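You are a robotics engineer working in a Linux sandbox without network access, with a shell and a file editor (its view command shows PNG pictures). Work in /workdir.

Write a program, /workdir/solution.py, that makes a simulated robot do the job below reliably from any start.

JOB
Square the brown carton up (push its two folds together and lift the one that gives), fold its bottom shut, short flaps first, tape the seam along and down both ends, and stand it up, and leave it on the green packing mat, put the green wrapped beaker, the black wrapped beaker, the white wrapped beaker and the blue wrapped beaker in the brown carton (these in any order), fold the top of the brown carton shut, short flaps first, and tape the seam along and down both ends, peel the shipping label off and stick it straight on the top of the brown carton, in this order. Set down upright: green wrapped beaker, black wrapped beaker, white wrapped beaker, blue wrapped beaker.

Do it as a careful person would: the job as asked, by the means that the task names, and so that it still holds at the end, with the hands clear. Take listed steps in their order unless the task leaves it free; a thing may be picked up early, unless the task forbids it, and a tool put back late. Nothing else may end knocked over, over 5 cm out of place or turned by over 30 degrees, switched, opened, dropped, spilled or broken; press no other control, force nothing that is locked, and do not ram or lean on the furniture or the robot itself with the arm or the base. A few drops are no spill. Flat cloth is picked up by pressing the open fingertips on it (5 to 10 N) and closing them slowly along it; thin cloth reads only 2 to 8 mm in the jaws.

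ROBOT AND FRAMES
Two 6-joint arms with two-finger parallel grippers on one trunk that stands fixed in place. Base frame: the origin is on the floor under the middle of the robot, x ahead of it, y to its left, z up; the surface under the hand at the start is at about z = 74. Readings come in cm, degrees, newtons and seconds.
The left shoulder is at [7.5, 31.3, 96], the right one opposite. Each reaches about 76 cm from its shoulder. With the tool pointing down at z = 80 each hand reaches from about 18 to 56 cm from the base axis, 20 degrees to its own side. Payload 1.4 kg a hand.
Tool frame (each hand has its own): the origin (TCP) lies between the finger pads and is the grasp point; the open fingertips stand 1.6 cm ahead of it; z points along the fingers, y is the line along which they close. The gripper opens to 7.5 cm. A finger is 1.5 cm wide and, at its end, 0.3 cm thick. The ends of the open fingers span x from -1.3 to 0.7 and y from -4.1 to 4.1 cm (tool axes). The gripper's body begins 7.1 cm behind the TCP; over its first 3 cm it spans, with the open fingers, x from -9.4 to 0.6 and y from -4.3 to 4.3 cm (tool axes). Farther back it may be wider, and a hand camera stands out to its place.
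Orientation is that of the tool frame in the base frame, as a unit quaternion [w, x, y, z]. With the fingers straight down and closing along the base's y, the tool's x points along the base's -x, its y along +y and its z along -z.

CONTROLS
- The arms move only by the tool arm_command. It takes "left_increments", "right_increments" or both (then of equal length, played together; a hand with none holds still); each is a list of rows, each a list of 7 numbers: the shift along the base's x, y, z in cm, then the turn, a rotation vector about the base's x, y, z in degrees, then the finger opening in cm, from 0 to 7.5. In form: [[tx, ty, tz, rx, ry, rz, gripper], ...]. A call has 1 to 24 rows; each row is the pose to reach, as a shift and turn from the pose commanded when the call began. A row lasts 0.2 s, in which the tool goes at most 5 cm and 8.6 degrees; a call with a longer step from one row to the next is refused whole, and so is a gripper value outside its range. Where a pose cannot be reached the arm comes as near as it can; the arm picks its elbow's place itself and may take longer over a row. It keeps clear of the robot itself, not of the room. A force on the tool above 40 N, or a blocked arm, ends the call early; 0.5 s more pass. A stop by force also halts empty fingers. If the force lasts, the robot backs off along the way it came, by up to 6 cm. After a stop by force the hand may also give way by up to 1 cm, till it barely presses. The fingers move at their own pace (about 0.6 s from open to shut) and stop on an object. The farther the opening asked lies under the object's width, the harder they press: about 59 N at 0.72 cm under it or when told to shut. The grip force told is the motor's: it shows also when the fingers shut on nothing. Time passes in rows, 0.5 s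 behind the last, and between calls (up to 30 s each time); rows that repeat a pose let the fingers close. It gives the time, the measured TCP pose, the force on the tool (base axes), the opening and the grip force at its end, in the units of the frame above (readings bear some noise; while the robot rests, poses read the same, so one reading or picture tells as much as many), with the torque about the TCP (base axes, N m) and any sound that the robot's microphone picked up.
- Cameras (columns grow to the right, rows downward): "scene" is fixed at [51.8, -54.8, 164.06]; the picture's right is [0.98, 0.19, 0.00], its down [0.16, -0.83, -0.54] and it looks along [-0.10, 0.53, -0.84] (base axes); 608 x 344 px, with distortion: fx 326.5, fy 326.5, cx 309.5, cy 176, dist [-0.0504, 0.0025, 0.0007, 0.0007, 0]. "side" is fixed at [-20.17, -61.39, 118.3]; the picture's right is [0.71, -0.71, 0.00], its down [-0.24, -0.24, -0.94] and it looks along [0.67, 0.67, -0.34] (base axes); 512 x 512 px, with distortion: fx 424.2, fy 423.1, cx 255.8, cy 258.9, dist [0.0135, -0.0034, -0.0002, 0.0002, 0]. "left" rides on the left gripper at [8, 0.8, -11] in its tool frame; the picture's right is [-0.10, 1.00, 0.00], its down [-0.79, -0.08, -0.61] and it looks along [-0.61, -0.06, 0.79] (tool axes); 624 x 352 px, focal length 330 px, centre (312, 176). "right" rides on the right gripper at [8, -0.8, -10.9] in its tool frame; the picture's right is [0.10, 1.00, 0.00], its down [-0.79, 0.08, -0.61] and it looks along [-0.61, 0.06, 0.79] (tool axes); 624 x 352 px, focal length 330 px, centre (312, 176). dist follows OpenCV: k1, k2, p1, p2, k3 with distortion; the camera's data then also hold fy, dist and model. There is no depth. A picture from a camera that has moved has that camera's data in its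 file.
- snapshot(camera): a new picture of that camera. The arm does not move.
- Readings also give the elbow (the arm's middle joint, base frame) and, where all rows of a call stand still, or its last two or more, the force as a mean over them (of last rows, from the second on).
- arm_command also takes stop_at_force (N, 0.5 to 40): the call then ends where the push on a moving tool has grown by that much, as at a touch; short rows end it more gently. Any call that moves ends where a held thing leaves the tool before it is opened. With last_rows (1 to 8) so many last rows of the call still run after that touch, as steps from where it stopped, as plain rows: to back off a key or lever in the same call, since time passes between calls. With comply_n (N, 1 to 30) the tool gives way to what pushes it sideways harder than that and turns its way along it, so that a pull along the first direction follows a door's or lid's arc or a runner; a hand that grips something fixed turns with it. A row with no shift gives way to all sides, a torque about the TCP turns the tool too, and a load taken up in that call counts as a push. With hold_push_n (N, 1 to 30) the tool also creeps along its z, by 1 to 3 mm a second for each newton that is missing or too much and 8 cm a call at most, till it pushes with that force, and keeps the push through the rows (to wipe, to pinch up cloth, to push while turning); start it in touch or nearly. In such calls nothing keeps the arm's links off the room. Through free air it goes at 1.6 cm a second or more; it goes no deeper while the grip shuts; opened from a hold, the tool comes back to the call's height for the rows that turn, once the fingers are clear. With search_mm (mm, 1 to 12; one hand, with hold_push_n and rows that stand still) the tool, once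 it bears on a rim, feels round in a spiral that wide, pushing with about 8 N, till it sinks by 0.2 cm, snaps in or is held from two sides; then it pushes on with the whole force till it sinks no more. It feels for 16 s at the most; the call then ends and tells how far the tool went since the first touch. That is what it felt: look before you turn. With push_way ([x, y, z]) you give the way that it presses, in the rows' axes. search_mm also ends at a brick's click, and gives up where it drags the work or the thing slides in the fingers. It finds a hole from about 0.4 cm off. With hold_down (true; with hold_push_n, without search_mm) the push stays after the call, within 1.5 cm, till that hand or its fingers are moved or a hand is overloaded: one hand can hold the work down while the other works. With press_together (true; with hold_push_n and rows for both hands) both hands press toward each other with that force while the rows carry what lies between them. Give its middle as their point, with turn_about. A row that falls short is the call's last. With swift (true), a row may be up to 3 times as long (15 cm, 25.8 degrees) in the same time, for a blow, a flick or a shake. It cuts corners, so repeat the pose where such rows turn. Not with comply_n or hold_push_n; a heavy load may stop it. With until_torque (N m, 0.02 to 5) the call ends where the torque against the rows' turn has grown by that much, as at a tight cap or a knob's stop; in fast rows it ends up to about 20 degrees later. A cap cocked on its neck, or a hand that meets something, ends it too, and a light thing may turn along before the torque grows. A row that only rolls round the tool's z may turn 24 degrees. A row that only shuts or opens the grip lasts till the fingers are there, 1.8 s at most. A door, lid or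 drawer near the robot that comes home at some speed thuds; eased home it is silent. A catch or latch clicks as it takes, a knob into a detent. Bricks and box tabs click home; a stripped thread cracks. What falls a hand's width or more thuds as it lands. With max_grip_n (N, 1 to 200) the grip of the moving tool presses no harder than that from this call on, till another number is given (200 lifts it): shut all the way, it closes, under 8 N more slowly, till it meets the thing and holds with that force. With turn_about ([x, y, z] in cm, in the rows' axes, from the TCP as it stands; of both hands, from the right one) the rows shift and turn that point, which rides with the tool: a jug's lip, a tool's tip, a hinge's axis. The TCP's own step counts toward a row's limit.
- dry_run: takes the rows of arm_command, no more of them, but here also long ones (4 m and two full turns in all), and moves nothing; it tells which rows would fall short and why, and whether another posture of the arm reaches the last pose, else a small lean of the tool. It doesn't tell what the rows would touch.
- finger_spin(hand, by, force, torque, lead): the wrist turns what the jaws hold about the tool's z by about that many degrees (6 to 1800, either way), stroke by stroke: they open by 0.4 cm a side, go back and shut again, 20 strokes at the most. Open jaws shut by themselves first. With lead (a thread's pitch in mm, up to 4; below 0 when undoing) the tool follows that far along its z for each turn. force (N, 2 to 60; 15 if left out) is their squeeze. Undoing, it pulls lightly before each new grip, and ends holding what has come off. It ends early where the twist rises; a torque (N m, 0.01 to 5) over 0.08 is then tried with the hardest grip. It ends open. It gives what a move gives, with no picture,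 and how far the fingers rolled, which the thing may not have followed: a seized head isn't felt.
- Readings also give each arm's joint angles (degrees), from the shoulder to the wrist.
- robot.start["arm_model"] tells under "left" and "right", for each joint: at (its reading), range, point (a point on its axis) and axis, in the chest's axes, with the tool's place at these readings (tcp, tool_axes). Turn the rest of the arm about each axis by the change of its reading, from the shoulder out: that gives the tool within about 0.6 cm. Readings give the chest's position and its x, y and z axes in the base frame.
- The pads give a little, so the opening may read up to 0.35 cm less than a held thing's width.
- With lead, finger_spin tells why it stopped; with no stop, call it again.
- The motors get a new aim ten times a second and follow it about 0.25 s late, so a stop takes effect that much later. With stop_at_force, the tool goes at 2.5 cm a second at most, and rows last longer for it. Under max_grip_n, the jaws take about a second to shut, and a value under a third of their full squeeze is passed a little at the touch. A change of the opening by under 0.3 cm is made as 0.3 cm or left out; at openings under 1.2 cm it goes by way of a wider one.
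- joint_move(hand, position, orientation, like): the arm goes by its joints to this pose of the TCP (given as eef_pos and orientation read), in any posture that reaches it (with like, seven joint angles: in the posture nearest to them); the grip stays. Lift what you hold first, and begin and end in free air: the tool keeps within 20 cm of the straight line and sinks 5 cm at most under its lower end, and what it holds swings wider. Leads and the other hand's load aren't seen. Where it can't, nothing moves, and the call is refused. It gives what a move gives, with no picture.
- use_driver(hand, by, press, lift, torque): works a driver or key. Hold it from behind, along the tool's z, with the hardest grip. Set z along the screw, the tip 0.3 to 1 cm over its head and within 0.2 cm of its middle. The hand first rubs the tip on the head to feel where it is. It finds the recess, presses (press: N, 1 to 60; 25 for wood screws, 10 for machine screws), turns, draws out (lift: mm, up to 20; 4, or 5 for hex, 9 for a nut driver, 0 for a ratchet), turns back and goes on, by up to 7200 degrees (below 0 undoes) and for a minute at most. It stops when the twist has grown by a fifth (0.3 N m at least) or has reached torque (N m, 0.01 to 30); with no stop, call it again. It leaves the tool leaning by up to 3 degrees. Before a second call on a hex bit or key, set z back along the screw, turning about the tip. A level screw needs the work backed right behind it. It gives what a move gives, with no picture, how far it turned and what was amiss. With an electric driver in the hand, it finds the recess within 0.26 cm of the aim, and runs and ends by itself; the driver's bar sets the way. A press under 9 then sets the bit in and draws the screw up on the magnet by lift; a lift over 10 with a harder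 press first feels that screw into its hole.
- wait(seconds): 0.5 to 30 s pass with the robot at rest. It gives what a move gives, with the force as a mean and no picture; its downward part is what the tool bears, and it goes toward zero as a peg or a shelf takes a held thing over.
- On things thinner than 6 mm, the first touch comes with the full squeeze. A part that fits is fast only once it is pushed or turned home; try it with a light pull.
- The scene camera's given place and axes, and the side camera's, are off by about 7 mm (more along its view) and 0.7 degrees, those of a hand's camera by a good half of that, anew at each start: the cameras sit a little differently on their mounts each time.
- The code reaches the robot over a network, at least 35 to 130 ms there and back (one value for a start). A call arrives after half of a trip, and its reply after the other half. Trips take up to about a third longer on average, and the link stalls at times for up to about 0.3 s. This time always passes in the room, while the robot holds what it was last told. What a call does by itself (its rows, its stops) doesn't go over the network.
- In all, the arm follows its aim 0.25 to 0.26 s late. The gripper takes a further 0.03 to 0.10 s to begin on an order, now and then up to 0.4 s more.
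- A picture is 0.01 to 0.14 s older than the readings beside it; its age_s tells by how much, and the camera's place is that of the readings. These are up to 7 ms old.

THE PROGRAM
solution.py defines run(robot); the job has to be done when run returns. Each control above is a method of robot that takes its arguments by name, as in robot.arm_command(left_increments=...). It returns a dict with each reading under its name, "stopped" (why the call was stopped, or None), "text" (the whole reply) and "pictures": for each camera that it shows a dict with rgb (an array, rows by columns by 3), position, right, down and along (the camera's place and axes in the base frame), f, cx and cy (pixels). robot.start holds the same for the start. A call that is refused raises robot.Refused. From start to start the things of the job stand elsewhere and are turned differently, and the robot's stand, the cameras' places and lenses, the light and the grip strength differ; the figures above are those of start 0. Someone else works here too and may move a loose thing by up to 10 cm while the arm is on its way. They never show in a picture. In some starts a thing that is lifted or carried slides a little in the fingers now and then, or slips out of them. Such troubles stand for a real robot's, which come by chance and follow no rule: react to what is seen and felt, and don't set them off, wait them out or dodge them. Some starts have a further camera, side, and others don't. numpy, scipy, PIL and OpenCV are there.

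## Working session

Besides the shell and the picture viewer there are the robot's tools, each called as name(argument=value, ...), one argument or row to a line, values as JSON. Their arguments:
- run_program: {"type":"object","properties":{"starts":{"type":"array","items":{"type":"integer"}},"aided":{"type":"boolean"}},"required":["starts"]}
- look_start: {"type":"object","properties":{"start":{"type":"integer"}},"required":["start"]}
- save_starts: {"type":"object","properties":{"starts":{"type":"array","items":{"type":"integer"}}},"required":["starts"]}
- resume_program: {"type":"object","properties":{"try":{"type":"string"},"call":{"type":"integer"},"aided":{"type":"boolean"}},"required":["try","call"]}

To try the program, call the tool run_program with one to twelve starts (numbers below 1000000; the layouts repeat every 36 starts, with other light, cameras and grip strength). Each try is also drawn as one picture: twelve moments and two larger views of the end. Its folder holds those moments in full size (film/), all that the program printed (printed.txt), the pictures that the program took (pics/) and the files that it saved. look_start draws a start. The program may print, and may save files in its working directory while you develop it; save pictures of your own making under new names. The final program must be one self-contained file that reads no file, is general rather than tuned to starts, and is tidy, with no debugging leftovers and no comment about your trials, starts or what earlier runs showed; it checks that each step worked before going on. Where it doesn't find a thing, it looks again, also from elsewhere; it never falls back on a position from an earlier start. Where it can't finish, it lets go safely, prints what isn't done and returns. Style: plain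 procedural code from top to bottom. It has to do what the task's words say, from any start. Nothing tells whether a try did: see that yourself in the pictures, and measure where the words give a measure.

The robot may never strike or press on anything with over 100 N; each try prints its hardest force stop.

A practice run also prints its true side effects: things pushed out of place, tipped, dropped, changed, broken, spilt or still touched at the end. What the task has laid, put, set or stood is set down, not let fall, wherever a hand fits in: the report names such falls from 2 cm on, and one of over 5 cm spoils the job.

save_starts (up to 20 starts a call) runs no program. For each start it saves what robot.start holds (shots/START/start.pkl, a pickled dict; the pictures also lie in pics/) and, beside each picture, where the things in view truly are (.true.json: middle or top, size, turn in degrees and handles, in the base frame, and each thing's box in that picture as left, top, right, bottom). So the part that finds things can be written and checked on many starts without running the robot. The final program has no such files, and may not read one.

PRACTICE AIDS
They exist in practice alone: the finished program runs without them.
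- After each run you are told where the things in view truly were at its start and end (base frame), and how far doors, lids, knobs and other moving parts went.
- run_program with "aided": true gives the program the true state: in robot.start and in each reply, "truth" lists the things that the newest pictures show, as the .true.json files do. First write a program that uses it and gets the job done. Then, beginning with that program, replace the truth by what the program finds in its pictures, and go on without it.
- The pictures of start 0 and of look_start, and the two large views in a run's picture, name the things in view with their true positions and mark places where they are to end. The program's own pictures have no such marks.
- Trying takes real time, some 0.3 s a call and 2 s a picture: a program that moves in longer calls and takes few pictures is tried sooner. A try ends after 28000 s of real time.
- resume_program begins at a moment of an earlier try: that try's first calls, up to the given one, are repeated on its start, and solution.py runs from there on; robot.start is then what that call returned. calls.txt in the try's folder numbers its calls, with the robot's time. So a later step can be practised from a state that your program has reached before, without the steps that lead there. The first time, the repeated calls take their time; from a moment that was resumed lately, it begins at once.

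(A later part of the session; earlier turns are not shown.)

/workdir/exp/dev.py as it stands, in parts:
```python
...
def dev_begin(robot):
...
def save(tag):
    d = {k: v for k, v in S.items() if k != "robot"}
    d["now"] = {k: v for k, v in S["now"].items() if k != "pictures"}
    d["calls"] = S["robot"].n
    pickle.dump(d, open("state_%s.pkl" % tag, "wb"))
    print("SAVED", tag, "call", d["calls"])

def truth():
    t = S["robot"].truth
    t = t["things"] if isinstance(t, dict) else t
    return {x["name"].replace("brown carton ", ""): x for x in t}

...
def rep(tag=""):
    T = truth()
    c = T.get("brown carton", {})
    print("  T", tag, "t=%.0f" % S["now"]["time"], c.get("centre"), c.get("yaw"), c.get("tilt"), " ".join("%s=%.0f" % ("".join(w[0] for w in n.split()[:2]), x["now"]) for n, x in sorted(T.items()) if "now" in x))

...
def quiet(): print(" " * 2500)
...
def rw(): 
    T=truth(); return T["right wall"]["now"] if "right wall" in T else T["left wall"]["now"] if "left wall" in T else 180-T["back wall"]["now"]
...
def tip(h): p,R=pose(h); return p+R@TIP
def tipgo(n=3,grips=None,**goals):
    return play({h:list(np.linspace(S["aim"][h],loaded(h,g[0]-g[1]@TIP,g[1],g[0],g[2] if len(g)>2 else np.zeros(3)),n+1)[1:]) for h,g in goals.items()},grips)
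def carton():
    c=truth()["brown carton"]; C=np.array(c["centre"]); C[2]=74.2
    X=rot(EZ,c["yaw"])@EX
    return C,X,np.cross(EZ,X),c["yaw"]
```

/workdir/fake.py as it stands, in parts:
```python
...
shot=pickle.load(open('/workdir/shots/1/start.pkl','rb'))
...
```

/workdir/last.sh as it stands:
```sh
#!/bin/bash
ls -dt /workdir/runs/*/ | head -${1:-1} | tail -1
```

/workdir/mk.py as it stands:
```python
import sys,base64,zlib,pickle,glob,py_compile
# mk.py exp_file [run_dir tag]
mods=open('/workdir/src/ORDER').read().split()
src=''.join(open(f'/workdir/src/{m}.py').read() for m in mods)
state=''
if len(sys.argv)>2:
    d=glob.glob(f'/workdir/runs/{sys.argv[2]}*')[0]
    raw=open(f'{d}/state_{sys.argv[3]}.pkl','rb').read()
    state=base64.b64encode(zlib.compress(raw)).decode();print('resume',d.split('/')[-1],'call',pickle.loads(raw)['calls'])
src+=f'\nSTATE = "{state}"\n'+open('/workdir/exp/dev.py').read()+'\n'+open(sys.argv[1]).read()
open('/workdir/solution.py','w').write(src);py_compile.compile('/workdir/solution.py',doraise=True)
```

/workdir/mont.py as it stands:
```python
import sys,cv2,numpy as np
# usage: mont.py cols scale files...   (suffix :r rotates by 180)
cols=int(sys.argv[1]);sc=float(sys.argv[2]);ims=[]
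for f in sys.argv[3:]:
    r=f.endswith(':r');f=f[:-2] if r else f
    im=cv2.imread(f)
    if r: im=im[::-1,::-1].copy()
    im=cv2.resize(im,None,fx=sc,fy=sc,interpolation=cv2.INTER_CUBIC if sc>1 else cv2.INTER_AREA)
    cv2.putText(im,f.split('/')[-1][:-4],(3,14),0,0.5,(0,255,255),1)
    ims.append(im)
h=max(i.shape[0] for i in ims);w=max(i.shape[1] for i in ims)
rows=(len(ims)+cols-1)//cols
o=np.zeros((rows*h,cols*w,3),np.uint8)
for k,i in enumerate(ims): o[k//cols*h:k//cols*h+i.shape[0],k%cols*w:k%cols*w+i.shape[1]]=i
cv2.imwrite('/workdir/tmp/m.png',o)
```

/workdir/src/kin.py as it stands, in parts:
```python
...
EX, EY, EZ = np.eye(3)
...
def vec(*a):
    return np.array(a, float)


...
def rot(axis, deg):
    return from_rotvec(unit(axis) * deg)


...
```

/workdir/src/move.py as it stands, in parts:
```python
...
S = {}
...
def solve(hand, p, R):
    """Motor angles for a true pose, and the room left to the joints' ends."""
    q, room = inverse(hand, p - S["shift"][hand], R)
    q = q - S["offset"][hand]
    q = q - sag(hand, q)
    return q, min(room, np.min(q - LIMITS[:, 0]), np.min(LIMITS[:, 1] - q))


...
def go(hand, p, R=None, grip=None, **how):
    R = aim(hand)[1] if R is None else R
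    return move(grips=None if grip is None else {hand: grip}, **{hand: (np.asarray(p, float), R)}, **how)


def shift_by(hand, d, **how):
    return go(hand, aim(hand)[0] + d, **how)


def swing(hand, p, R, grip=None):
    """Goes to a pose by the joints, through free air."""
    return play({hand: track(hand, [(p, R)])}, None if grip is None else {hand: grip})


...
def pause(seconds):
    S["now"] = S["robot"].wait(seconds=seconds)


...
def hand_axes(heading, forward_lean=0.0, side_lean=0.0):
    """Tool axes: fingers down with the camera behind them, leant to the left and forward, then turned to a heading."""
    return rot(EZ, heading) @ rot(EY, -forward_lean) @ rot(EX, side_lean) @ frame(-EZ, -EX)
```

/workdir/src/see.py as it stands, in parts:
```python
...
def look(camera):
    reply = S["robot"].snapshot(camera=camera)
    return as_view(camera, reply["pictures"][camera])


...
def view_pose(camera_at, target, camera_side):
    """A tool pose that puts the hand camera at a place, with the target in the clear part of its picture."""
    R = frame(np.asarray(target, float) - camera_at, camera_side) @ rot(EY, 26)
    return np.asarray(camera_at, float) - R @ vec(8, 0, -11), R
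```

resume_program(
  try="008_start1",
  call=52,
  aided=true,
)

```text
start 1: the program ran to its end; ended at 209 s after 72 calls; force stops 0; side effects: none; picture: runs/018_start1/film.png
truly, at the start (base frame, cm): brown carton middle [45.6, -1.2, 74.4], turned -87.0 degrees; green packing mat top [42.5, -5.0, 74.2], turned -90.0 degrees; green wrapped beaker middle [39.5, 22.9, 77.6], turned 113.0 degrees; brown carton inside top [41.1, -1.4, 82.0], turned -87.0 degrees; black wrapped beaker middle [30.7, 34.4, 77.6], turned -84.0 degrees; white wrapped beaker middle [49.7, 40.9, 77.6], turned -169.0 degrees; blue wrapped beaker middle [38.9, 33.4, 77.6], turned 131.0 degrees; shipping label middle [60.2, 26.6, 81.5], turned -99.0 degrees; brown carton left bottom flap middle [37.0, 2.0, 75.0], turned to 0.0 degrees (shut 90.0, open 0.0); brown carton front bottom flap middle [36.7, -1.6, 74.4], turned to 0.0 degrees (shut 90.0, open 0.0); brown carton left wall middle [45.4, 2.3, 75.0], turned to 2.0 degrees (shut 90.0, open 0.0); brown carton back bottom flap middle [37.4, -16.5, 75.3], turned to 0.0 degrees (shut 90.0, open 0.0); brown carton back wall middle [46.3, -16.1, 75.3], turned to 178.0 degrees (shut 90.0, open 0.0); brown carton left top flap middle [53.9, 2.7, 75.0], turned to 0.0 degrees (shut 90.0, open 0.0); brown carton front top flap middle [54.5, -0.8, 74.4], turned to 0.0 degrees (shut 90.0, open 0.0); brown carton right wall middle [46.5, -19.7, 74.6], turned to 2.0 degrees (shut 90.0, open 0.0)
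truly, at the end (base frame, cm): brown carton middle [45.4, -2.7, 74.4], turned -89.0 degrees; green packing mat top [42.5, -5.0, 74.2], turned -90.0 degrees; green wrapped beaker middle [39.5, 22.9, 77.6], turned 113.0 degrees; brown carton inside top [41.0, -2.8, 82.0], turned -89.0 degrees; black wrapped beaker middle [30.7, 34.4, 77.6], turned -84.0 degrees; white wrapped beaker middle [49.7, 40.9, 77.6], turned -169.0 degrees; blue wrapped beaker middle [38.9, 33.4, 77.6], turned 131.0 degrees; shipping label middle [60.2, 26.6, 81.5], turned -99.0 degrees; brown carton back wall middle [45.7, -17.0, 79.1], turned to 163.3 degrees (shut 90.0, open 0.0); brown carton back bottom flap middle [36.9, -17.2, 79.1], turned to 0.0 degrees (shut 90.0, open 0.0); brown carton back top flap middle [54.6, -16.8, 79.1], turned to 0.0 degrees (shut 90.0, open 0.0); brown carton right wall middle [45.8, -20.9, 76.5], turned to 16.7 degrees (shut 90.0, open 0.0); brown carton right bottom flap middle [37.3, -21.1, 76.5], turned to -0.0 degrees (shut 90.0, open 0.0); brown carton right top flap middle [54.3, -20.7, 76.5], turned to -0.0 degrees (shut 90.0, open 0.0); brown carton left wall middle [45.4, 1.2, 76.9], turned to 16.7 degrees (shut 90.0, open 0.0); brown carton front bottom flap middle [36.6, -2.9, 74.4], turned to 0.1 degrees (shut 90.0, open 0.0)
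truly, parts that move: brown carton left bottom flap turns from 90 (shut) to 0 (open) degrees: 0 at the start, 0 to 0 on the way, 0 at the end; brown carton front bottom flap turns from 90 (shut) to 0 (open) degrees: 0 at the start, 0 to 0.1 on the way, 0.1 at the end; brown carton left wall turns from 90 (shut) to 0 (open) degrees: 2 at the start, 2 to 63.4 on the way, 16.7 at the end; brown carton back bottom flap turns from 90 (shut) to 0 (open) degrees: 0 at the start, 0 to 0 on the way, 0 at the end; brown carton back wall turns from 90 (shut) to 0 (open) degrees: 178 at the start, 116.6 to 178 on the way, 163.3 at the end; brown carton left top flap turns from 90 (shut) to 0 (open) degrees: 0 at the start, 0 to 0 on the way, 0 at the end; brown carton front top flap turns from 90 (shut) to 0 (open) degrees: 0 at the start, 0 to 0 on the way, 0 at the end; brown carton right wall turns from 90 (shut) to 0 (open) degrees: 2 at the start, 2 to 63.4 on the way, 16.7 at the end
```

```bash
cd /workdir; d=$(./last.sh); cat $d/printed.txt | cut -c1-150 | sed 's/ [bflr][bt]=-\?0\b//g; s/ [bl]w=[0-9]*//g' | head -100; python3 mont.py 3 1 $(ls $d/pics/*_scene.png | tail -4) $(ls $d/pics/*_right.png):r
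```

```text
  T 3 t=86 [45.5, -0.4, 74.4] -87.0 0 rw=2
  T 8 t=87 [45.5, -0.4, 74.4] -87.0 0 rw=2
  T 12 t=88 [45.5, -0.4, 74.4] -87.0 0 rw=2
  T 16 t=89 [45.4, -0.4, 74.4] -88.0 0 rw=4
  T 20 t=90 [45.4, -0.4, 74.4] -87.0 0 rw=7
  T 12 t=92 [45.3, -0.4, 74.4] -87.0 0 rw=12
  T 20 t=93 [45.3, -0.4, 74.4] -87.0 0 rw=21
  T 30 t=95 [45.3, -0.4, 74.4] -87.0 0 rw=33
  T 45 t=96 [45.3, -0.4, 74.4] -87.0 0 rw=49
  T 60 t=98 [45.2, -0.5, 74.5] -87.0 1 rw=63
  T 45 t=99 [45.1, -0.4, 74.4] -87.0 0 rw=19
  T 30 t=101 [45.2, -0.5, 74.4] -87.0 0 rw=19
  T 45 t=102 [45.4, -2.5, 74.4] -89.0 0 rw=17
  T 60 t=103 [45.4, -2.7, 74.4] -89.0 0 rw=17
  T 75 t=105 [45.4, -2.7, 74.4] -89.0 0 rw=17
  T 90 t=106 [45.4, -2.7, 74.4] -89.0 0
  T held t=127 [45.4, -2.7, 74.4] -89.0 0
  T 75 t=128 [45.4, -2.7, 74.4] -89.0 0 rw=17
  T 60 t=130 [45.4, -2.7, 74.4] -89.0 0 rw=17
  T 45 t=131 [45.4, -2.7, 74.4] -89.0 0 rw=17
  T 30 t=132 [45.4, -2.7, 74.4] -89.0 0 rw=17
  T free t=143 [45.4, -2.7, 74.4] -89.0 0 rw=17
SAVED open call 81
  S 40 r p[46.1 -27.1 85.7] e[0.0 0.1 0.3] F[-0.9 0.7 0.5] w5.0
  T 40 t=146 [45.4, -2.7, 74.4] -89.0 0 rw=17
  S 40 r p[45.9 -22.8 83.0] e[-0.1 -0.3 -0.7] F[1.2 -0.6 0.0] w5.0
  T 40 t=148 [45.4, -2.7, 74.4] -89.0 0 rw=17
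  S 55 r p[46.1 -21.4 85.9] e[0.2 -0.3 -0.6] F[1.3 0.4 -0.1] w5.0
  T 55 t=149 [45.4, -2.7, 74.4] -89.0 0 rw=17
  S 70 r p[45.9 -18.7 88.1] e[-0.0 -0.2 -0.4] F[1.8 -0.3 0.4] w5.0
  T 70 t=151 [45.4, -2.7, 74.4] -89.0 0 rw=17
  S 85 r p[45.6 -15.3 89.2] e[-0.2 -0.1 -0.5] F[1.8 -0.1 -0.2] w5.0
  T 85 t=152 [45.4, -2.7, 74.4] -89.0 0 rw=17
  S 100 r p[45.4 -11.6 89.2] e[-0.3 -0.1 -0.7] F[0.6 0.3 -0.2] w5.0
  T 100 t=154 [45.4, -2.7, 74.4] -89.0 0
  S 115 r p[45.3 -8.0 89.0] e[-0.3 -0.1 -0.0] F[-2.0 -0.8 -0.7] w5.0
  T 115 t=158 [45.4, -2.7, 74.4] -89.0 0 rw=17
  S 120 r p[45.4 -6.8 88.8] e[-0.2 -0.1 0.3] F[-2.2 -0.6 0.1] w5.0
  T 120 t=159 [45.4, -2.7, 74.4] -89.0 0
  S 105 r p[45.7 -10.6 89.9] e[0.1 0.2 -0.4] F[0.5 -0.4 0.2] w5.0
  T 105 t=161 [45.4, -2.7, 74.4] -89.0 0 rw=17
  S 90 r p[45.8 -15.0 90.8] e[-0.0 -0.0 -0.1] F[-2.8 0.5 0.3] w5.0
  T 90 t=162 [45.4, -2.7, 74.4] -89.0 0 rw=17
  S 75 r p[45.8 -19.1 90.6] e[-0.1 0.1 0.2] F[-2.6 1.1 0.5] w5.0
  T 75 t=164 [45.4, -2.7, 74.4] -89.0 0 rw=17
  S 60 r p[45.8 -23.0 88.8] e[-0.2 -0.1 0.0] F[-1.5 1.0 0.1] w5.0
  T 60 t=165 [45.4, -2.7, 74.4] -89.0 0 rw=17
  T REST t=169 [45.4, -2.7, 74.4] -89.0 0 rw=17
  S 55 r p[46.1 -21.5 86.9] e[0.2 -0.4 0.4] F[-0.6 0.1 -0.7] w5.0
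  T 55 t=170 [45.4, -2.7, 74.4] -89.0 0 rw=17
  S 70 r p[45.9 -18.7 87.8] e[-0.0 -0.2 -0.7] F[0.3 0.1 0.6] w5.0
  T 70 t=172 [45.4, -2.7, 74.4] -89.0 0 rw=17
  S 85 r p[45.8 -15.1 89.2] e[-0.0 0.0 -0.5] F[2.8 -0.2 0.2] w5.0
  T 85 t=173 [45.4, -2.7, 74.4] -89.0 0 rw=17
  S 100 r p[45.4 -11.6 89.2] e[-0.3 -0.1 -0.7] F[-1.0 -0.4 -0.5] w5.0
  T 100 t=174 [45.4, -2.7, 74.4] -89.0 0 rw=17
  S 115 r p[45.3 -8.1 89.2] e[-0.3 -0.2 0.1] F[-0.5 -0.3 0.2] w5.0
  T 115 t=176 [45.4, -2.7, 74.4] -89.0 0 rw=17
  S 130 r p[45.3 -4.7 87.5] e[-0.2 -0.1 0.2] F[-1.7 -0.9 0.2] w5.0
  T 130 t=177 [45.4, -2.7, 74.4] -89.0 0
  S 135 r p[45.3 -3.6 86.8] e[-0.2 0.0 0.3] F[-1.5 0.2 0.3] w5.0
  T 135 t=179 [45.4, -2.7, 74.4] -89.0 0
  S 120 r p[45.6 -7.1 88.7] e[-0.0 0.0 -0.6] F[1.4 0.4 -0.1] w5.0
  T 120 t=180 [45.4, -2.7, 74.4] -89.0 0
  S 105 r p[45.9 -11.1 90.4] e[0.2 0.1 -0.5] F[1.8 0.1 -0.4] w5.0
  T 105 t=182 [45.4, -2.7, 74.4] -89.0 0 rw=17
  S 90 r p[45.9 -15.6 91.3] e[0.1 -0.1 -0.2] F[-0.4 0.0 -0.2] w5.0
  T 90 t=183 [45.4, -2.7, 74.4] -89.0 0 rw=17
  S 75 r p[45.8 -20.0 91.0] e[-0.1 -0.1 0.1] F[-0.5 1.3 -0.1] w5.0
  T 75 t=185 [45.4, -2.7, 74.4] -89.0 0 rw=17
  T REST t=188 [45.4, -2.7, 74.4] -89.0 0 rw=17
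  S 55 r p[46.0 -21.1 87.0] e[0.0 -0.0 0.4] F[-0.8 -0.4 0.0] w5.0
  T 55 t=190 [45.4, -2.7, 74.4] -89.0 0 rw=17
  S 70 r p[45.8 -18.6 87.9] e[-0.1 -0.1 -0.6] F[3.3 -0.7 -0.8] w5.0
  T 70 t=191 [45.4, -2.7, 74.4] -89.0 0 rw=17
  S 85 r p[45.7 -15.4 89.3] e[-0.1 -0.2 -0.4] F[1.5 0.0 -0.4] w5.0
  T 85 t=193 [45.4, -2.7, 74.4] -89.0 0 rw=17
  S 100 r p[45.3 -11.6 89.0] e[-0.4 -0.1 -0.9] F[0.4 0.0 -0.6] w5.0
  T 100 t=194 [45.4, -2.7, 74.4] -89.0 0 rw=17
  S 115 r p[45.3 -8.1 88.8] e[-0.3 -0.2 -0.3] F[0.0 -0.4 -0.4] w5.0
  T 115 t=195 [45.4, -2.7, 74.4] -89.0 0 rw=17
  S 130 r p[45.4 -4.7 87.6] e[-0.1 -0.1 0.3] F[-2.7 -1.1 -1.3] w5.0
  T 130 t=197 [45.4, -2.7, 74.4] -89.0 0
  S 145 r p[45.3 -2.0 85.0] e[-0.2 -0.1 0.3] F[-1.9 -1.1 -0.1] w5.0
  T 145 t=198 [45.4, -2.7, 74.4] -89.0 0
  S 150 r p[45.4 -1.2 84.0] e[-0.0 -0.0 0.3] F[-2.2 -1.2 0.7] w5.0
  T 150 t=200 [45.4, -2.7, 74.4] -89.0 0
  S 135 r p[45.5 -3.8 86.6] e[0.0 0.1 -0.6] F[2.3 1.0 0.5] w5.0
  T 135 t=201 [45.4, -2.7, 74.4] -89.0 0
  S 120 r p[45.8 -7.3 89.6] e[0.2 0.2 -0.3] F[0.0 1.1 -0.4] w5.0
  T 120 t=203 [45.4, -2.7, 74.4] -89.0 0
  S 105 r p[45.8 -11.7 90.9] e[0.1 -0.1 -0.6] F[-0.6 -0.1 0.1] w5.0
  T 105 t=204 [45.4, -2.7, 74.4] -89.0 0 rw=17
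  S 90 r p[45.9 -16.0 92.1] e[0.1 0.0 0.0] F[-2.1 1.0 0.4] w5.0
  T 90 t=206 [45.4, -2.7, 74.4] -89.0 0 rw=17
  T REST t=209 [45.4, -2.7, 74.4] -89.0 0 rw=17
                                                                                                                                                      
```

View /workdir/tmp/m.png

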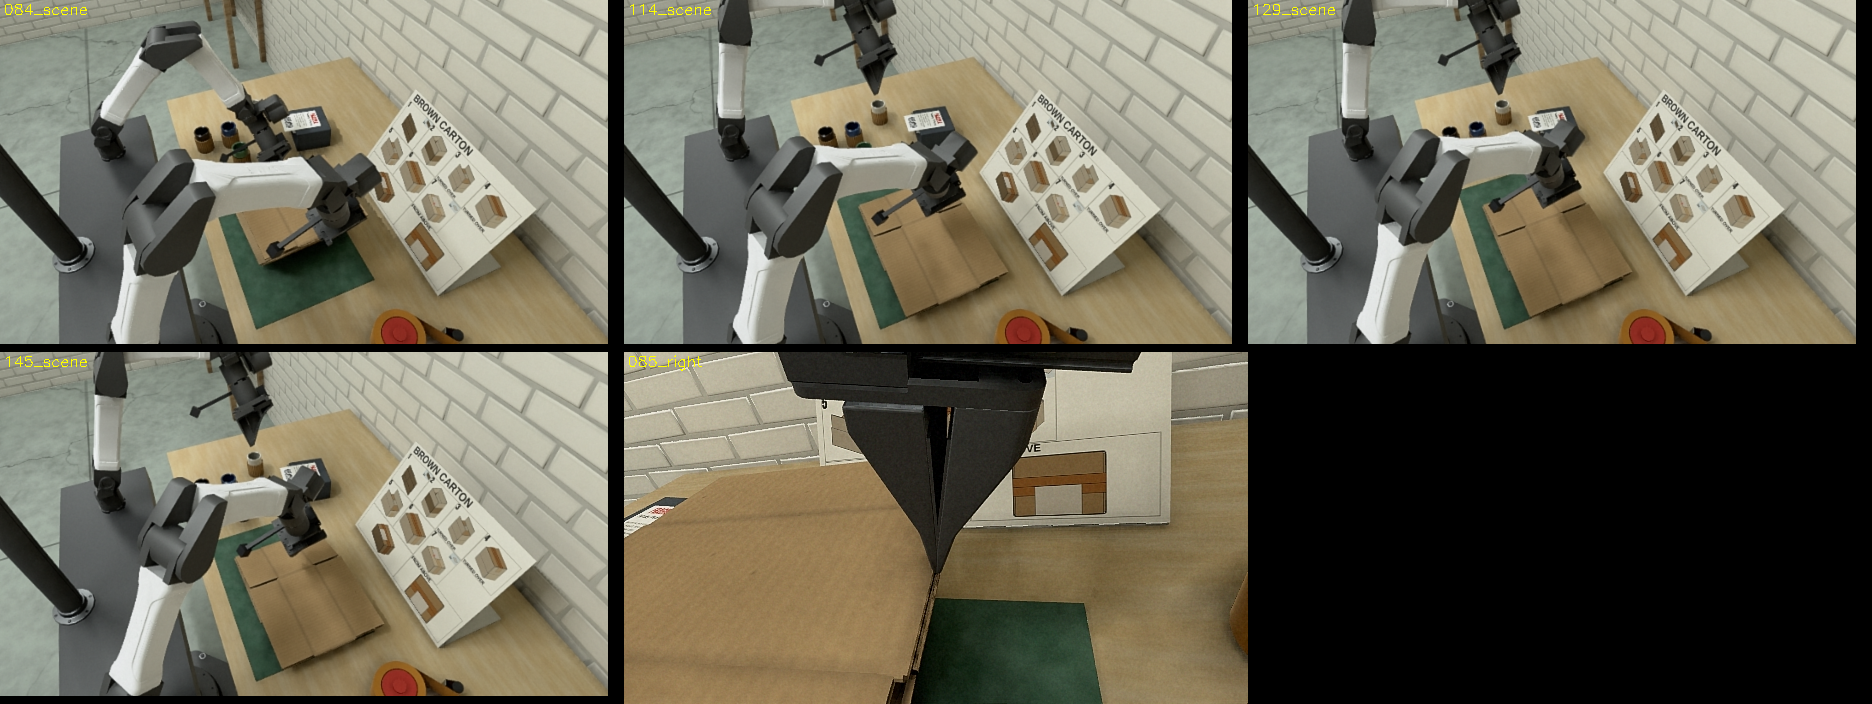

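```bash
cd /workdir; cat > exp/e5.py <<'EOF'
def run(robot):
    dev_begin(robot)
    look("scene")
    C,X,Zc,yaw=carton()
    RL=hand_axes(yaw+90,15,-25); RR=hand_axes(yaw+90,15,10)
    fl=C-11.4*X; fr=C+26.5*X
    tipgo(left=(fl-2*X+12*EZ,RL),right=(fr+2*X+12*EZ,RR),grips={"left":0,"right":0})
    tipgo(6,left=(fl-1.5*X+1*EZ,RL),right=(fr+1.5*X+1*EZ,RR))
    tipgo(left=(fl-0.3*X-0.6*EZ,RL),right=(fr+1*X-0.2*EZ,RR))
    for F,up in [(3,0),(8,0),(12,0),(16,1.5),(20,2)]:
        tl=tip("left"); tr=tl+37.7*X; tr[2]=74.0+up
        tipgo(left=(tl,RL,F*X-8*EZ),right=(tr,RR,-F*X))
    tl=tip("left")
    def arc(th,F,lean=10):
        a=np.radians(th)
        tr=tl+22.6*X+15*(X*np.cos(a)+EZ*np.sin(a))-min(2.5,0.5+th/30)*EZ
        tipgo(4,left=(tl,hand_axes(yaw+90,15,-25-min(25,th/4)),F*X-5*EZ),right=(tr,hand_axes(yaw+90,15,lean+max(0,th-60)/2),-F*X)); print("(%d: %.0f %d)"%(th,rw(),truth()["brown carton"]["tilt"]),end="")
    for th,F in [(12,19),(20,16),(30,13),(45,9),(60,6),(75,4),(90,3)]: arc(th,F)
    shot("right")
    for th,F in [(75,0),(60,0),(45,0),(35,0)]: arc(th,F)
    pause(10); print("\nfree",rw())
    for th,F in [(45,8),(60,6),(75,4),(90,3)]: arc(th,F)
    pause(30); print("\nheld",rw())
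    for th,F in [(75,0),(60,0),(45,0),(35,0)]: arc(th,F)
    pause(10); print("\nfree",rw())
    shift_by("right",4*X); shift_by("right",6*EZ); rep(); save("open")
    def vee(th,out=0):
        a=np.radians(th); b=a/2
        d=X*np.cos(b)+EZ*np.sin(b)
        R=hand_axes(yaw+90,15,min(55,90-th/2))
        p=C+11*X+0.35*EZ+15*(X*np.cos(a)+EZ*np.sin(a))+d*(out+0.5-2.5/np.tan(b)*0.7)
        tipgo(4,right=(p,R),grips={"right":5}); print("(%d: %.0f)"%(th,rw()),end="")
    for top in (120,135,150):
        C,X,Zc,yaw=carton(); t=max(25,rw())
        vee(t,6); vee(t,0)
        for th in np.arange(t+15,top-3,15):
            if th>112 and top==120: tipgo(left=(tl-8*X+3*EZ,hand_axes(yaw+90,15,-50))); tipgo(left=(tl-12*X+25*EZ,hand_axes(yaw+90,15,-30)))
            vee(th)
        vee(top); shot("scene")
        for th in np.arange(top-15,top-76,-15): vee(th,(top-th)/20)
        pause(3); print(); rep("REST")
    quiet()
EOF
python3 mk.py exp/e5.py 008 cal; python3 fake.py | tail -1
```

```text
resume 008_start1 call 52
fake ok
```

resume_program(
  try="008_start1",
  call=52,
  aided=true,
)

```text
start 1: the program crashed; ended at 230 s after 73 calls; force stops 0; side effects: carton right is still touched; carton back is still touched; picture: runs/019_start1/film.png
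truly, at the start (base frame, cm): brown carton middle [45.6, -1.2, 74.4], turned -87.0 degrees; green packing mat top [42.5, -5.0, 74.2], turned -90.0 degrees; green wrapped beaker middle [39.5, 22.9, 77.6], turned 113.0 degrees; brown carton inside top [41.1, -1.4, 82.0], turned -87.0 degrees; black wrapped beaker middle [30.7, 34.4, 77.6], turned -84.0 degrees; white wrapped beaker middle [49.7, 40.9, 77.6], turned -169.0 degrees; blue wrapped beaker middle [38.9, 33.4, 77.6], turned 131.0 degrees; shipping label middle [60.2, 26.6, 81.5], turned -99.0 degrees; brown carton left bottom flap middle [37.0, 2.0, 75.0], turned to 0.0 degrees (shut 90.0, open 0.0); brown carton front bottom flap middle [36.7, -1.6, 74.4], turned to 0.0 degrees (shut 90.0, open 0.0); brown carton left wall middle [45.4, 2.3, 75.0], turned to 2.0 degrees (shut 90.0, open 0.0); brown carton back bottom flap middle [37.4, -16.5, 75.3], turned to 0.0 degrees (shut 90.0, open 0.0); brown carton back wall middle [46.3, -16.1, 75.3], turned to 178.0 degrees (shut 90.0, open 0.0); brown carton left top flap middle [53.9, 2.7, 75.0], turned to 0.0 degrees (shut 90.0, open 0.0); brown carton front top flap middle [54.5, -0.8, 74.4], turned to 0.0 degrees (shut 90.0, open 0.0); brown carton right wall middle [46.5, -19.7, 74.6], turned to 2.0 degrees (shut 90.0, open 0.0)
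truly, at the end (base frame, cm): brown carton middle [42.6, 23.0, 74.7], turned -77.0 degrees; green packing mat top [42.5, -5.0, 74.2], turned -90.0 degrees; green wrapped beaker middle [36.3, 35.8, 77.6], turned 115.0 degrees; brown carton inside top [38.2, 22.3, 82.3], turned -77.0 degrees; black wrapped beaker middle [30.7, 34.5, 77.6], turned -85.0 degrees; white wrapped beaker middle [49.7, 40.9, 77.6], turned -169.0 degrees; blue wrapped beaker middle [38.5, 40.6, 77.6], turned 80.0 degrees; shipping label middle [60.2, 26.6, 81.5], turned -100.0 degrees; brown carton right wall middle [45.5, 11.2, 82.7], turned to 79.9 degrees (shut 90.0, open 0.0); brown carton back wall middle [43.1, 21.1, 89.9], turned to 100.1 degrees (shut 90.0, open 0.0); brown carton right bottom flap middle [37.2, 9.2, 82.7], turned to -0.0 degrees (shut 90.0, open 0.0); brown carton right top flap middle [53.7, 13.2, 82.7], turned to -0.0 degrees (shut 90.0, open 0.0); brown carton back bottom flap middle [34.4, 19.0, 89.9], turned to 0.0 degrees (shut 90.0, open 0.0); brown carton back top flap middle [51.7, 23.2, 89.9], turned to 0.0 degrees (shut 90.0, open 0.0); brown carton left wall middle [40.3, 32.9, 81.8], turned to 79.9 degrees (shut 90.0, open 0.0); brown carton front bottom flap middle [34.0, 20.9, 74.7], turned to 1.2 degrees (shut 90.0, open 0.0)
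truly, parts that move: brown carton left bottom flap turns from 90 (shut) to 0 (open) degrees: 0 at the start, 0 to 0 on the way, 0 at the end; brown carton front bottom flap turns from 90 (shut) to 0 (open) degrees: 0 at the start, 0 to 1.2 on the way, 1.2 at the end; brown carton left wall turns from 90 (shut) to 0 (open) degrees: 2 at the start, 2 to 97.8 on the way, 79.9 at the end; brown carton back bottom flap turns from 90 (shut) to 0 (open) degrees: 0 at the start, 0 to 0 on the way, 0 at the end; brown carton back wall turns from 90 (shut) to 0 (open) degrees: 178 at the start, 82.2 to 178 on the way, 100.1 at the end; brown carton left top flap turns from 90 (shut) to 0 (open) degrees: 0 at the start, 0 to 18.6 on the way, 4.8 at the end; brown carton front top flap turns from 90 (shut) to 0 (open) degrees: 0 at the start, 0 to 0 on the way, 0 at the end; brown carton right wall turns from 90 (shut) to 0 (open) degrees: 2 at the start, 2 to 97.8 on the way, 79.9 at the end
(12: 11 0)(20: 17 0)(30: 28 0)(45: 42 0)(60: 54 0)(75: 70 1)(90: 90 1)(75: 71 1)(60: 54 0)(45: 40 0)(35: 33 0)
free 33.0
(45: 43 1)(60: 59 1)(75: 76 1)(90: 92 1)
held 93.0
(75: 73 1)(60: 54 1)(45: 41 0)(35: 41 0)
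free 40.9
  T  t=171 [45.3, -0.3, 74.4] -87.0 0 fb=0 ft=0 lb=0 lt=0 lw=41 rb=-0 rt=-0 rw=41
SAVED open call 86
(40: 41)(40: 41)(55: 48)(70: 60)(85: 78)(100: 95)(115: 71)(120: 70)(105: 60)(90: 44)(75: 44)(60: 44)(45: 44)
  T REST t=197 [44.2, 9.4, 74.4] -85.0 0 bb=0 bw=136 lt=0 lw=44 rb=-0 rt=-0 rw=44
(44: 44)(44: 44)(59: 51)(74: 62)(89: 65)(104: 70)(119: 83)   #111 stopped in row 3 (right hand): the held thing left the tool; the commanded pose is now the measured one
stopped: stopped in row 3 (right hand): the held thing left the tool; the commanded pose is now the measured one
(135: 98)(120: 95)(105: 69)(90: 49)(75: 48)(60: 48)
  T REST t=220 [43.5, 15.2, 74.4] -84.0 0 bb=0 bt=0 bw=132 lt=5 lw=48 rb=-0 rt=-0 rw=48
(48: 48)(48: 49)(63: 56)(78: 64)(93: 68)(108: 72)(123: 80)Traceback (most recent call last):
  File "<frozen runpy>", line 203, in _run_module_as_main
  File "<frozen runpy>", line 88, in _run_code
  File "solution.py", line 650, in run
    vee(th)
    ~~~^^^^
  File "solution.py", line 644, in vee
    tipgo(4,right=(p,R),grips={"right":5}); print("(%d: %.0f)"%(th,rw()),end="")
    ~~~~~^^^^^^^^^^^^^^^^^^^^^^^^^^^^^^^^^
  File "solution.py", line 607, in tipgo
    return play({h:list(np.linspace(S["aim"][h],loaded(h,g[0]-g[1]@TIP,g[1],g[0],g[2] if len(g)>2 else np.zeros(3)),n+1)[1:]) for h,g in goals.items()},grips)
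                                                ~~~~~~^^^^^^^^^^^^^^^^^^^^^^^^^^^^^^^^^^^^^^^^^^^^^^^^^^^^^^^^^^^^^
  File "solution.py", line 601, in loaded
    q=track(hand,[(p,R)])[0]; _,_,P,A=forward(hand,q)
      ~~~~~^^^^^^^^^^^^^^
  File "solution.py", line 205, in track
    raise Failed("a pose is out of the %s arm's reach" % hand)
<run_path>.Failed: a pose is out of the right arm's reach
```

```bash
cd /workdir; d=$(./last.sh); cat $d/printed.txt | cut -c1-250 | sed 's/ [bflr][bt]=-\?0\b//g; s/ [bl]w=[0-9]*//g' | head -100; python3 mont.py 2 1 $(ls $d/pics/*_scene.png | tail -3) $(ls $d/pics/*_right.png):r
```

```text
(12: 11 0)(20: 17 0)(30: 28 0)(45: 42 0)(60: 54 0)(75: 70 1)(90: 90 1)(75: 71 1)(60: 54 0)(45: 40 0)(35: 33 0)
free 33.0
(45: 43 1)(60: 59 1)(75: 76 1)(90: 92 1)
held 93.0
(75: 73 1)(60: 54 1)(45: 41 0)(35: 41 0)
free 40.9
  T  t=171 [45.3, -0.3, 74.4] -87.0 0 rw=41
SAVED open call 86
(40: 41)(40: 41)(55: 48)(70: 60)(85: 78)(100: 95)(115: 71)(120: 70)(105: 60)(90: 44)(75: 44)(60: 44)(45: 44)
  T REST t=197 [44.2, 9.4, 74.4] -85.0 0 rw=44
(44: 44)(44: 44)(59: 51)(74: 62)(89: 65)(104: 70)(119: 83)   #111 stopped in row 3 (right hand): the held thing left the tool; the commanded pose is now the measured one
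stopped: stopped in row 3 (right hand): the held thing left the tool; the commanded pose is now the measured one
(135: 98)(120: 95)(105: 69)(90: 49)(75: 48)(60: 48)
  T REST t=220 [43.5, 15.2, 74.4] -84.0 0 lt=5 rw=48
(48: 48)(48: 49)(63: 56)(78: 64)(93: 68)(108: 72)(123: 80)Traceback (most recent call last):
  File "<frozen runpy>", line 203, in _run_module_as_main
  File "<frozen runpy>", line 88, in _run_code
  File "solution.py", line 650, in run
    vee(th)
    ~~~^^^^
  File "solution.py", line 644, in vee
    tipgo(4,right=(p,R),grips={"right":5}); print("(%d: %.0f)"%(th,rw()),end="")
    ~~~~~^^^^^^^^^^^^^^^^^^^^^^^^^^^^^^^^^
  File "solution.py", line 607, in tipgo
    return play({h:list(np.linspace(S["aim"][h],loaded(h,g[0]-g[1]@TIP,g[1],g[0],g[2] if len(g)>2 else np.zeros(3)),n+1)[1:]) for h,g in goals.items()},grips)
                                                ~~~~~~^^^^^^^^^^^^^^^^^^^^^^^^^^^^^^^^^^^^^^^^^^^^^^^^^^^^^^^^^^^^^
  File "solution.py", line 601, in loaded
    q=track(hand,[(p,R)])[0]; _,_,P,A=forward(hand,q)
      ~~~~~^^^^^^^^^^^^^^
  File "solution.py", line 205, in track
    raise Failed("a pose is out of the %s arm's reach" % hand)
<run_path>.Failed: a pose is out of the right arm's reach
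```

View /workdir/tmp/m.png

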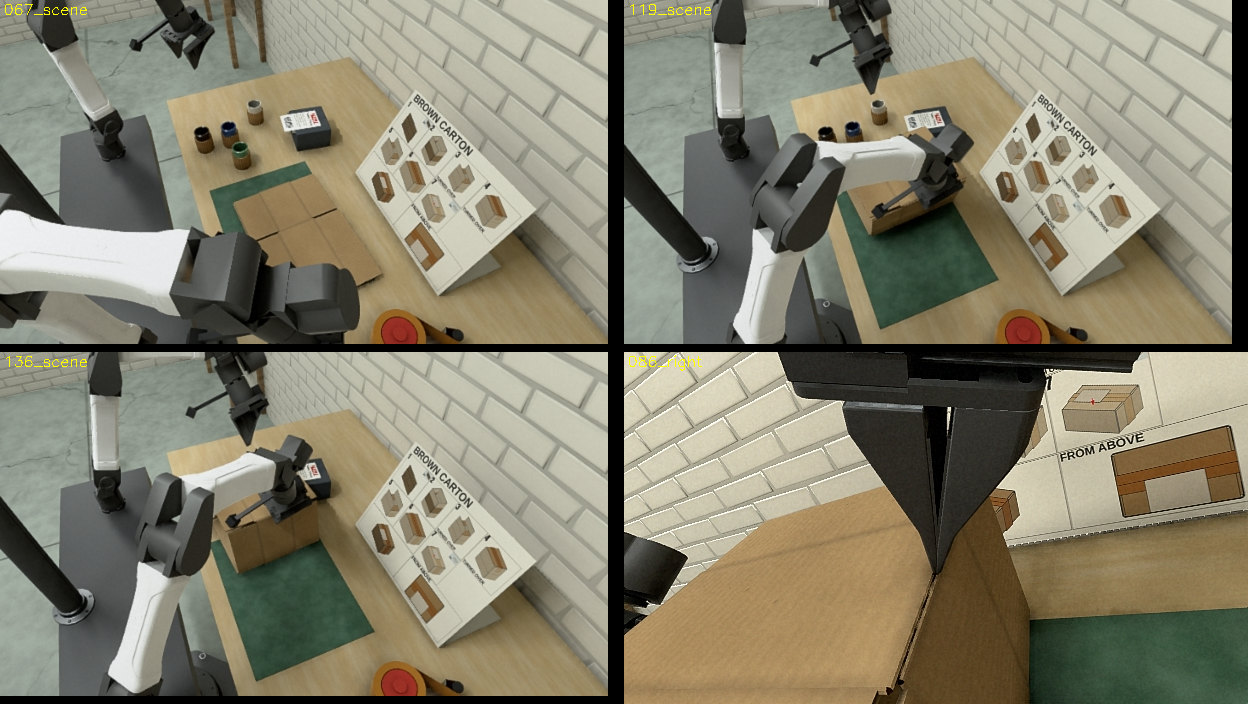

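```bash
cd /workdir
cat > exp/e6.py <<'EOF'
def run(robot):
    dev_begin(robot)
    G=vec(50.5,-42.4,76.9)
    for cam,tgt,side in [(G+vec(-3,0,30),G,-EX),(G+vec(8,0,17),G+vec(10,0,0),-EX),(G+vec(9,13,12),G+vec(12,0,0),vec(-1,1,0)),(G+vec(9,-15,12),G+vec(12,0,0),vec(-1,-1,0)),(G+vec(-10,0,18),G+vec(-8,0,0),-EX),(G+vec(-8,18,8),G+vec(-4,0,0),vec(-1,1,0))]:
        best=None
        for roll in range(-180,180,15):
            p,R=view_pose(cam,tgt,rot(tgt-cam,roll)@side)
            q,room=solve("right",p,R)
            sc=min(room,15)+min(p[2]-84,0)*10-abs(roll)/50
            if best is None or sc>best[0]: best=(sc,p,R,roll,room)
        print(best[0],best[1],best[3:])
        if best[4]<0: continue
        p,R=best[1:3]
        swing("right",p+4*EZ,R,0); go("right",p,R); v=look("right")
        pickle.dump({k:v[k] for k in ("at","axes","f","mid","dist","rgb")},open("v%d.pkl"%S["robot"].n,"wb"))
        print(truth().get("red tape gun"))
        shift_by("right",4*EZ)
    quiet()
EOF
python3 mk.py exp/e6.py 008 cal; python3 fake.py | grep -v None
```

```text
resume 008_start1 call 52
13.2 [ 48.83 -40.03  93.57] (-90, np.float64(16.902719933522633))
{'name': 'red tape gun', 'centre': [50.5, -42.4, 76.9], 'size': [30.7, 12.5, 5.8], 'yaw': 5.0, 'tilt': 0, 'foot_top_z': [74.0, 79.8], 'handles': [[41.4, -44.9, 76.9]]}
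-25.239924064287727 [ 59.46 -40.11  80.53] (-105, np.float64(11.595907312895491))
{'name': 'red tape gun', 'centre': [50.5, -42.4, 76.9], 'size': [30.7, 12.5, 5.8], 'yaw': 5.0, 'tilt': 0, 'foot_top_z': [74.0, 79.8], 'handles': [[41.4, -44.9, 76.9]]}
-12.125294476477336 [ 60.82 -40.69  81.44] (75, np.float64(27.875417406886115))
{'name': 'red tape gun', 'centre': [50.5, -42.4, 76.9], 'size': [30.7, 12.5, 5.8], 'yaw': 5.0, 'tilt': 0, 'foot_top_z': [74.0, 79.8], 'handles': [[41.4, -44.9, 76.9]]}
-35.32641220095796 [ 60.2 -45.7  82. ] (-90, np.float64(-13.53189013952138))
-9.01018416531424 [ 43.16 -40.35  81.72] (-60, np.float64(23.30466833151378))
{'name': 'red tape gun', 'centre': [50.5, -42.4, 76.9], 'size': [30.7, 12.5, 5.8], 'yaw': 5.0, 'tilt': 0, 'foot_top_z': [74.0, 79.8], 'handles': [[41.4, -44.9, 76.9]]}
-8.79647904859463 [ 45.29 -37.33  81.74] (60, np.float64(42.90985191752537))
{'name': 'red tape gun', 'centre': [50.5, -42.4, 76.9], 'size': [30.7, 12.5, 5.8], 'yaw': 5.0, 'tilt': 0, 'foot_top_z': [74.0, 79.8], 'handles': [[41.4, -44.9, 76.9]]}
fake ok
```

resume_program(
  try="008_start1",
  call=52,
  aided=true,
)

```text
start 1: the program ran to its end; ended at 111 s after 21 calls; force stops 0; side effects: none; picture: runs/020_start1/film.png
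truly, at the start (base frame, cm): brown carton middle [45.6, -1.2, 74.4], turned -87.0 degrees; green packing mat top [42.5, -5.0, 74.2], turned -90.0 degrees; green wrapped beaker middle [39.5, 22.9, 77.6], turned 113.0 degrees; brown carton inside top [41.1, -1.4, 82.0], turned -87.0 degrees; black wrapped beaker middle [30.7, 34.4, 77.6], turned -84.0 degrees; white wrapped beaker middle [49.7, 40.9, 77.6], turned -169.0 degrees; blue wrapped beaker middle [38.9, 33.4, 77.6], turned 131.0 degrees; shipping label middle [60.2, 26.6, 81.5], turned -99.0 degrees; brown carton left bottom flap middle [37.0, 2.0, 75.0], turned to 0.0 degrees (shut 90.0, open 0.0); brown carton front bottom flap middle [36.7, -1.6, 74.4], turned to 0.0 degrees (shut 90.0, open 0.0); brown carton left wall middle [45.4, 2.3, 75.0], turned to 2.0 degrees (shut 90.0, open 0.0); brown carton back bottom flap middle [37.4, -16.5, 75.3], turned to 0.0 degrees (shut 90.0, open 0.0); brown carton back wall middle [46.3, -16.1, 75.3], turned to 178.0 degrees (shut 90.0, open 0.0); brown carton left top flap middle [53.9, 2.7, 75.0], turned to 0.0 degrees (shut 90.0, open 0.0); brown carton front top flap middle [54.5, -0.8, 74.4], turned to 0.0 degrees (shut 90.0, open 0.0); brown carton right wall middle [46.5, -19.7, 74.6], turned to 2.0 degrees (shut 90.0, open 0.0)
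truly, at the end (base frame, cm): brown carton middle [45.6, -1.2, 74.4], turned -87.0 degrees; green packing mat top [42.5, -5.0, 74.2], turned -90.0 degrees; green wrapped beaker middle [39.5, 22.9, 77.6], turned 113.0 degrees; brown carton inside top [41.1, -1.4, 82.0], turned -87.0 degrees; black wrapped beaker middle [30.7, 34.4, 77.6], turned -84.0 degrees; white wrapped beaker middle [49.7, 40.9, 77.6], turned -169.0 degrees; blue wrapped beaker middle [38.9, 33.4, 77.6], turned 131.0 degrees; shipping label middle [60.2, 26.6, 81.5], turned -99.0 degrees; red tape gun middle [50.5, -42.4, 76.9], turned 5.0 degrees; brown carton back wall middle [46.3, -16.1, 75.3], turned to 178.0 degrees (shut 90.0, open 0.0); brown carton back bottom flap middle [37.4, -16.5, 75.3], turned to 0.0 degrees (shut 90.0, open 0.0); brown carton back top flap middle [55.2, -15.7, 75.3], turned to 0.0 degrees (shut 90.0, open 0.0); brown carton front bottom flap middle [36.7, -1.6, 74.4], turned to 0.0 degrees (shut 90.0, open 0.0); brown carton front top flap middle [54.5, -0.8, 74.4], turned to 0.0 degrees (shut 90.0, open 0.0); leaflet middle [78.7, -15.2, 87.3], turned -91.0 degrees; brown carton left wall middle [45.4, 2.3, 75.0], turned to 2.0 degrees (shut 90.0, open 0.0)
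truly, parts that move: brown carton left bottom flap turns from 90 (shut) to 0 (open) degrees: 0 at the start, 0 to 0 on the way, 0 at the end; brown carton front bottom flap turns from 90 (shut) to 0 (open) degrees: 0 at the start, 0 to 0 on the way, 0 at the end; brown carton left wall turns from 90 (shut) to 0 (open) degrees: 2 at the start, 2 to 2 on the way, 2 at the end; brown carton back bottom flap turns from 90 (shut) to 0 (open) degrees: 0 at the start, 0 to 0 on the way, 0 at the end; brown carton back wall turns from 90 (shut) to 0 (open) degrees: 178 at the start, 178 to 178 on the way, 178 at the end; brown carton left top flap turns from 90 (shut) to 0 (open) degrees: 0 at the start, 0 to 0 on the way, 0 at the end; brown carton front top flap turns from 90 (shut) to 0 (open) degrees: 0 at the start, 0 to 0 on the way, 0 at the end; brown carton right wall turns from 90 (shut) to 0 (open) degrees: 2 at the start, 2 to 2 on the way, 2 at the end
```

```bash
cd /workdir; d=$(./last.sh); cat $d/printed.txt | cut -c1-300 | head -3; ls $d/*.pkl; python3 mont.py 2 1.5 $(ls $d/pics/*_right.png | sed 's/$/:r/')
```

```text
13.2 [ 48.83 -40.03  93.57] (-90, np.float64(16.902719933522633))
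{'name': 'red tape gun', 'centre': [50.5, -42.4, 76.9], 'size': [30.7, 12.5, 5.8], 'yaw': 5.0, 'tilt': 0, 'foot_top_z': [74.0, 79.8], 'handles': [[41.4, -44.9, 76.9]]}
-25.239924064287727 [ 59.46 -40.11  80.53] (-105, np.float64(11.595907312895491))
/workdir/runs/020_start1//v55.pkl
/workdir/runs/020_start1//v59.pkl
/workdir/runs/020_start1//v64.pkl
/workdir/runs/020_start1//v68.pkl
/workdir/runs/020_start1//v72.pkl
```

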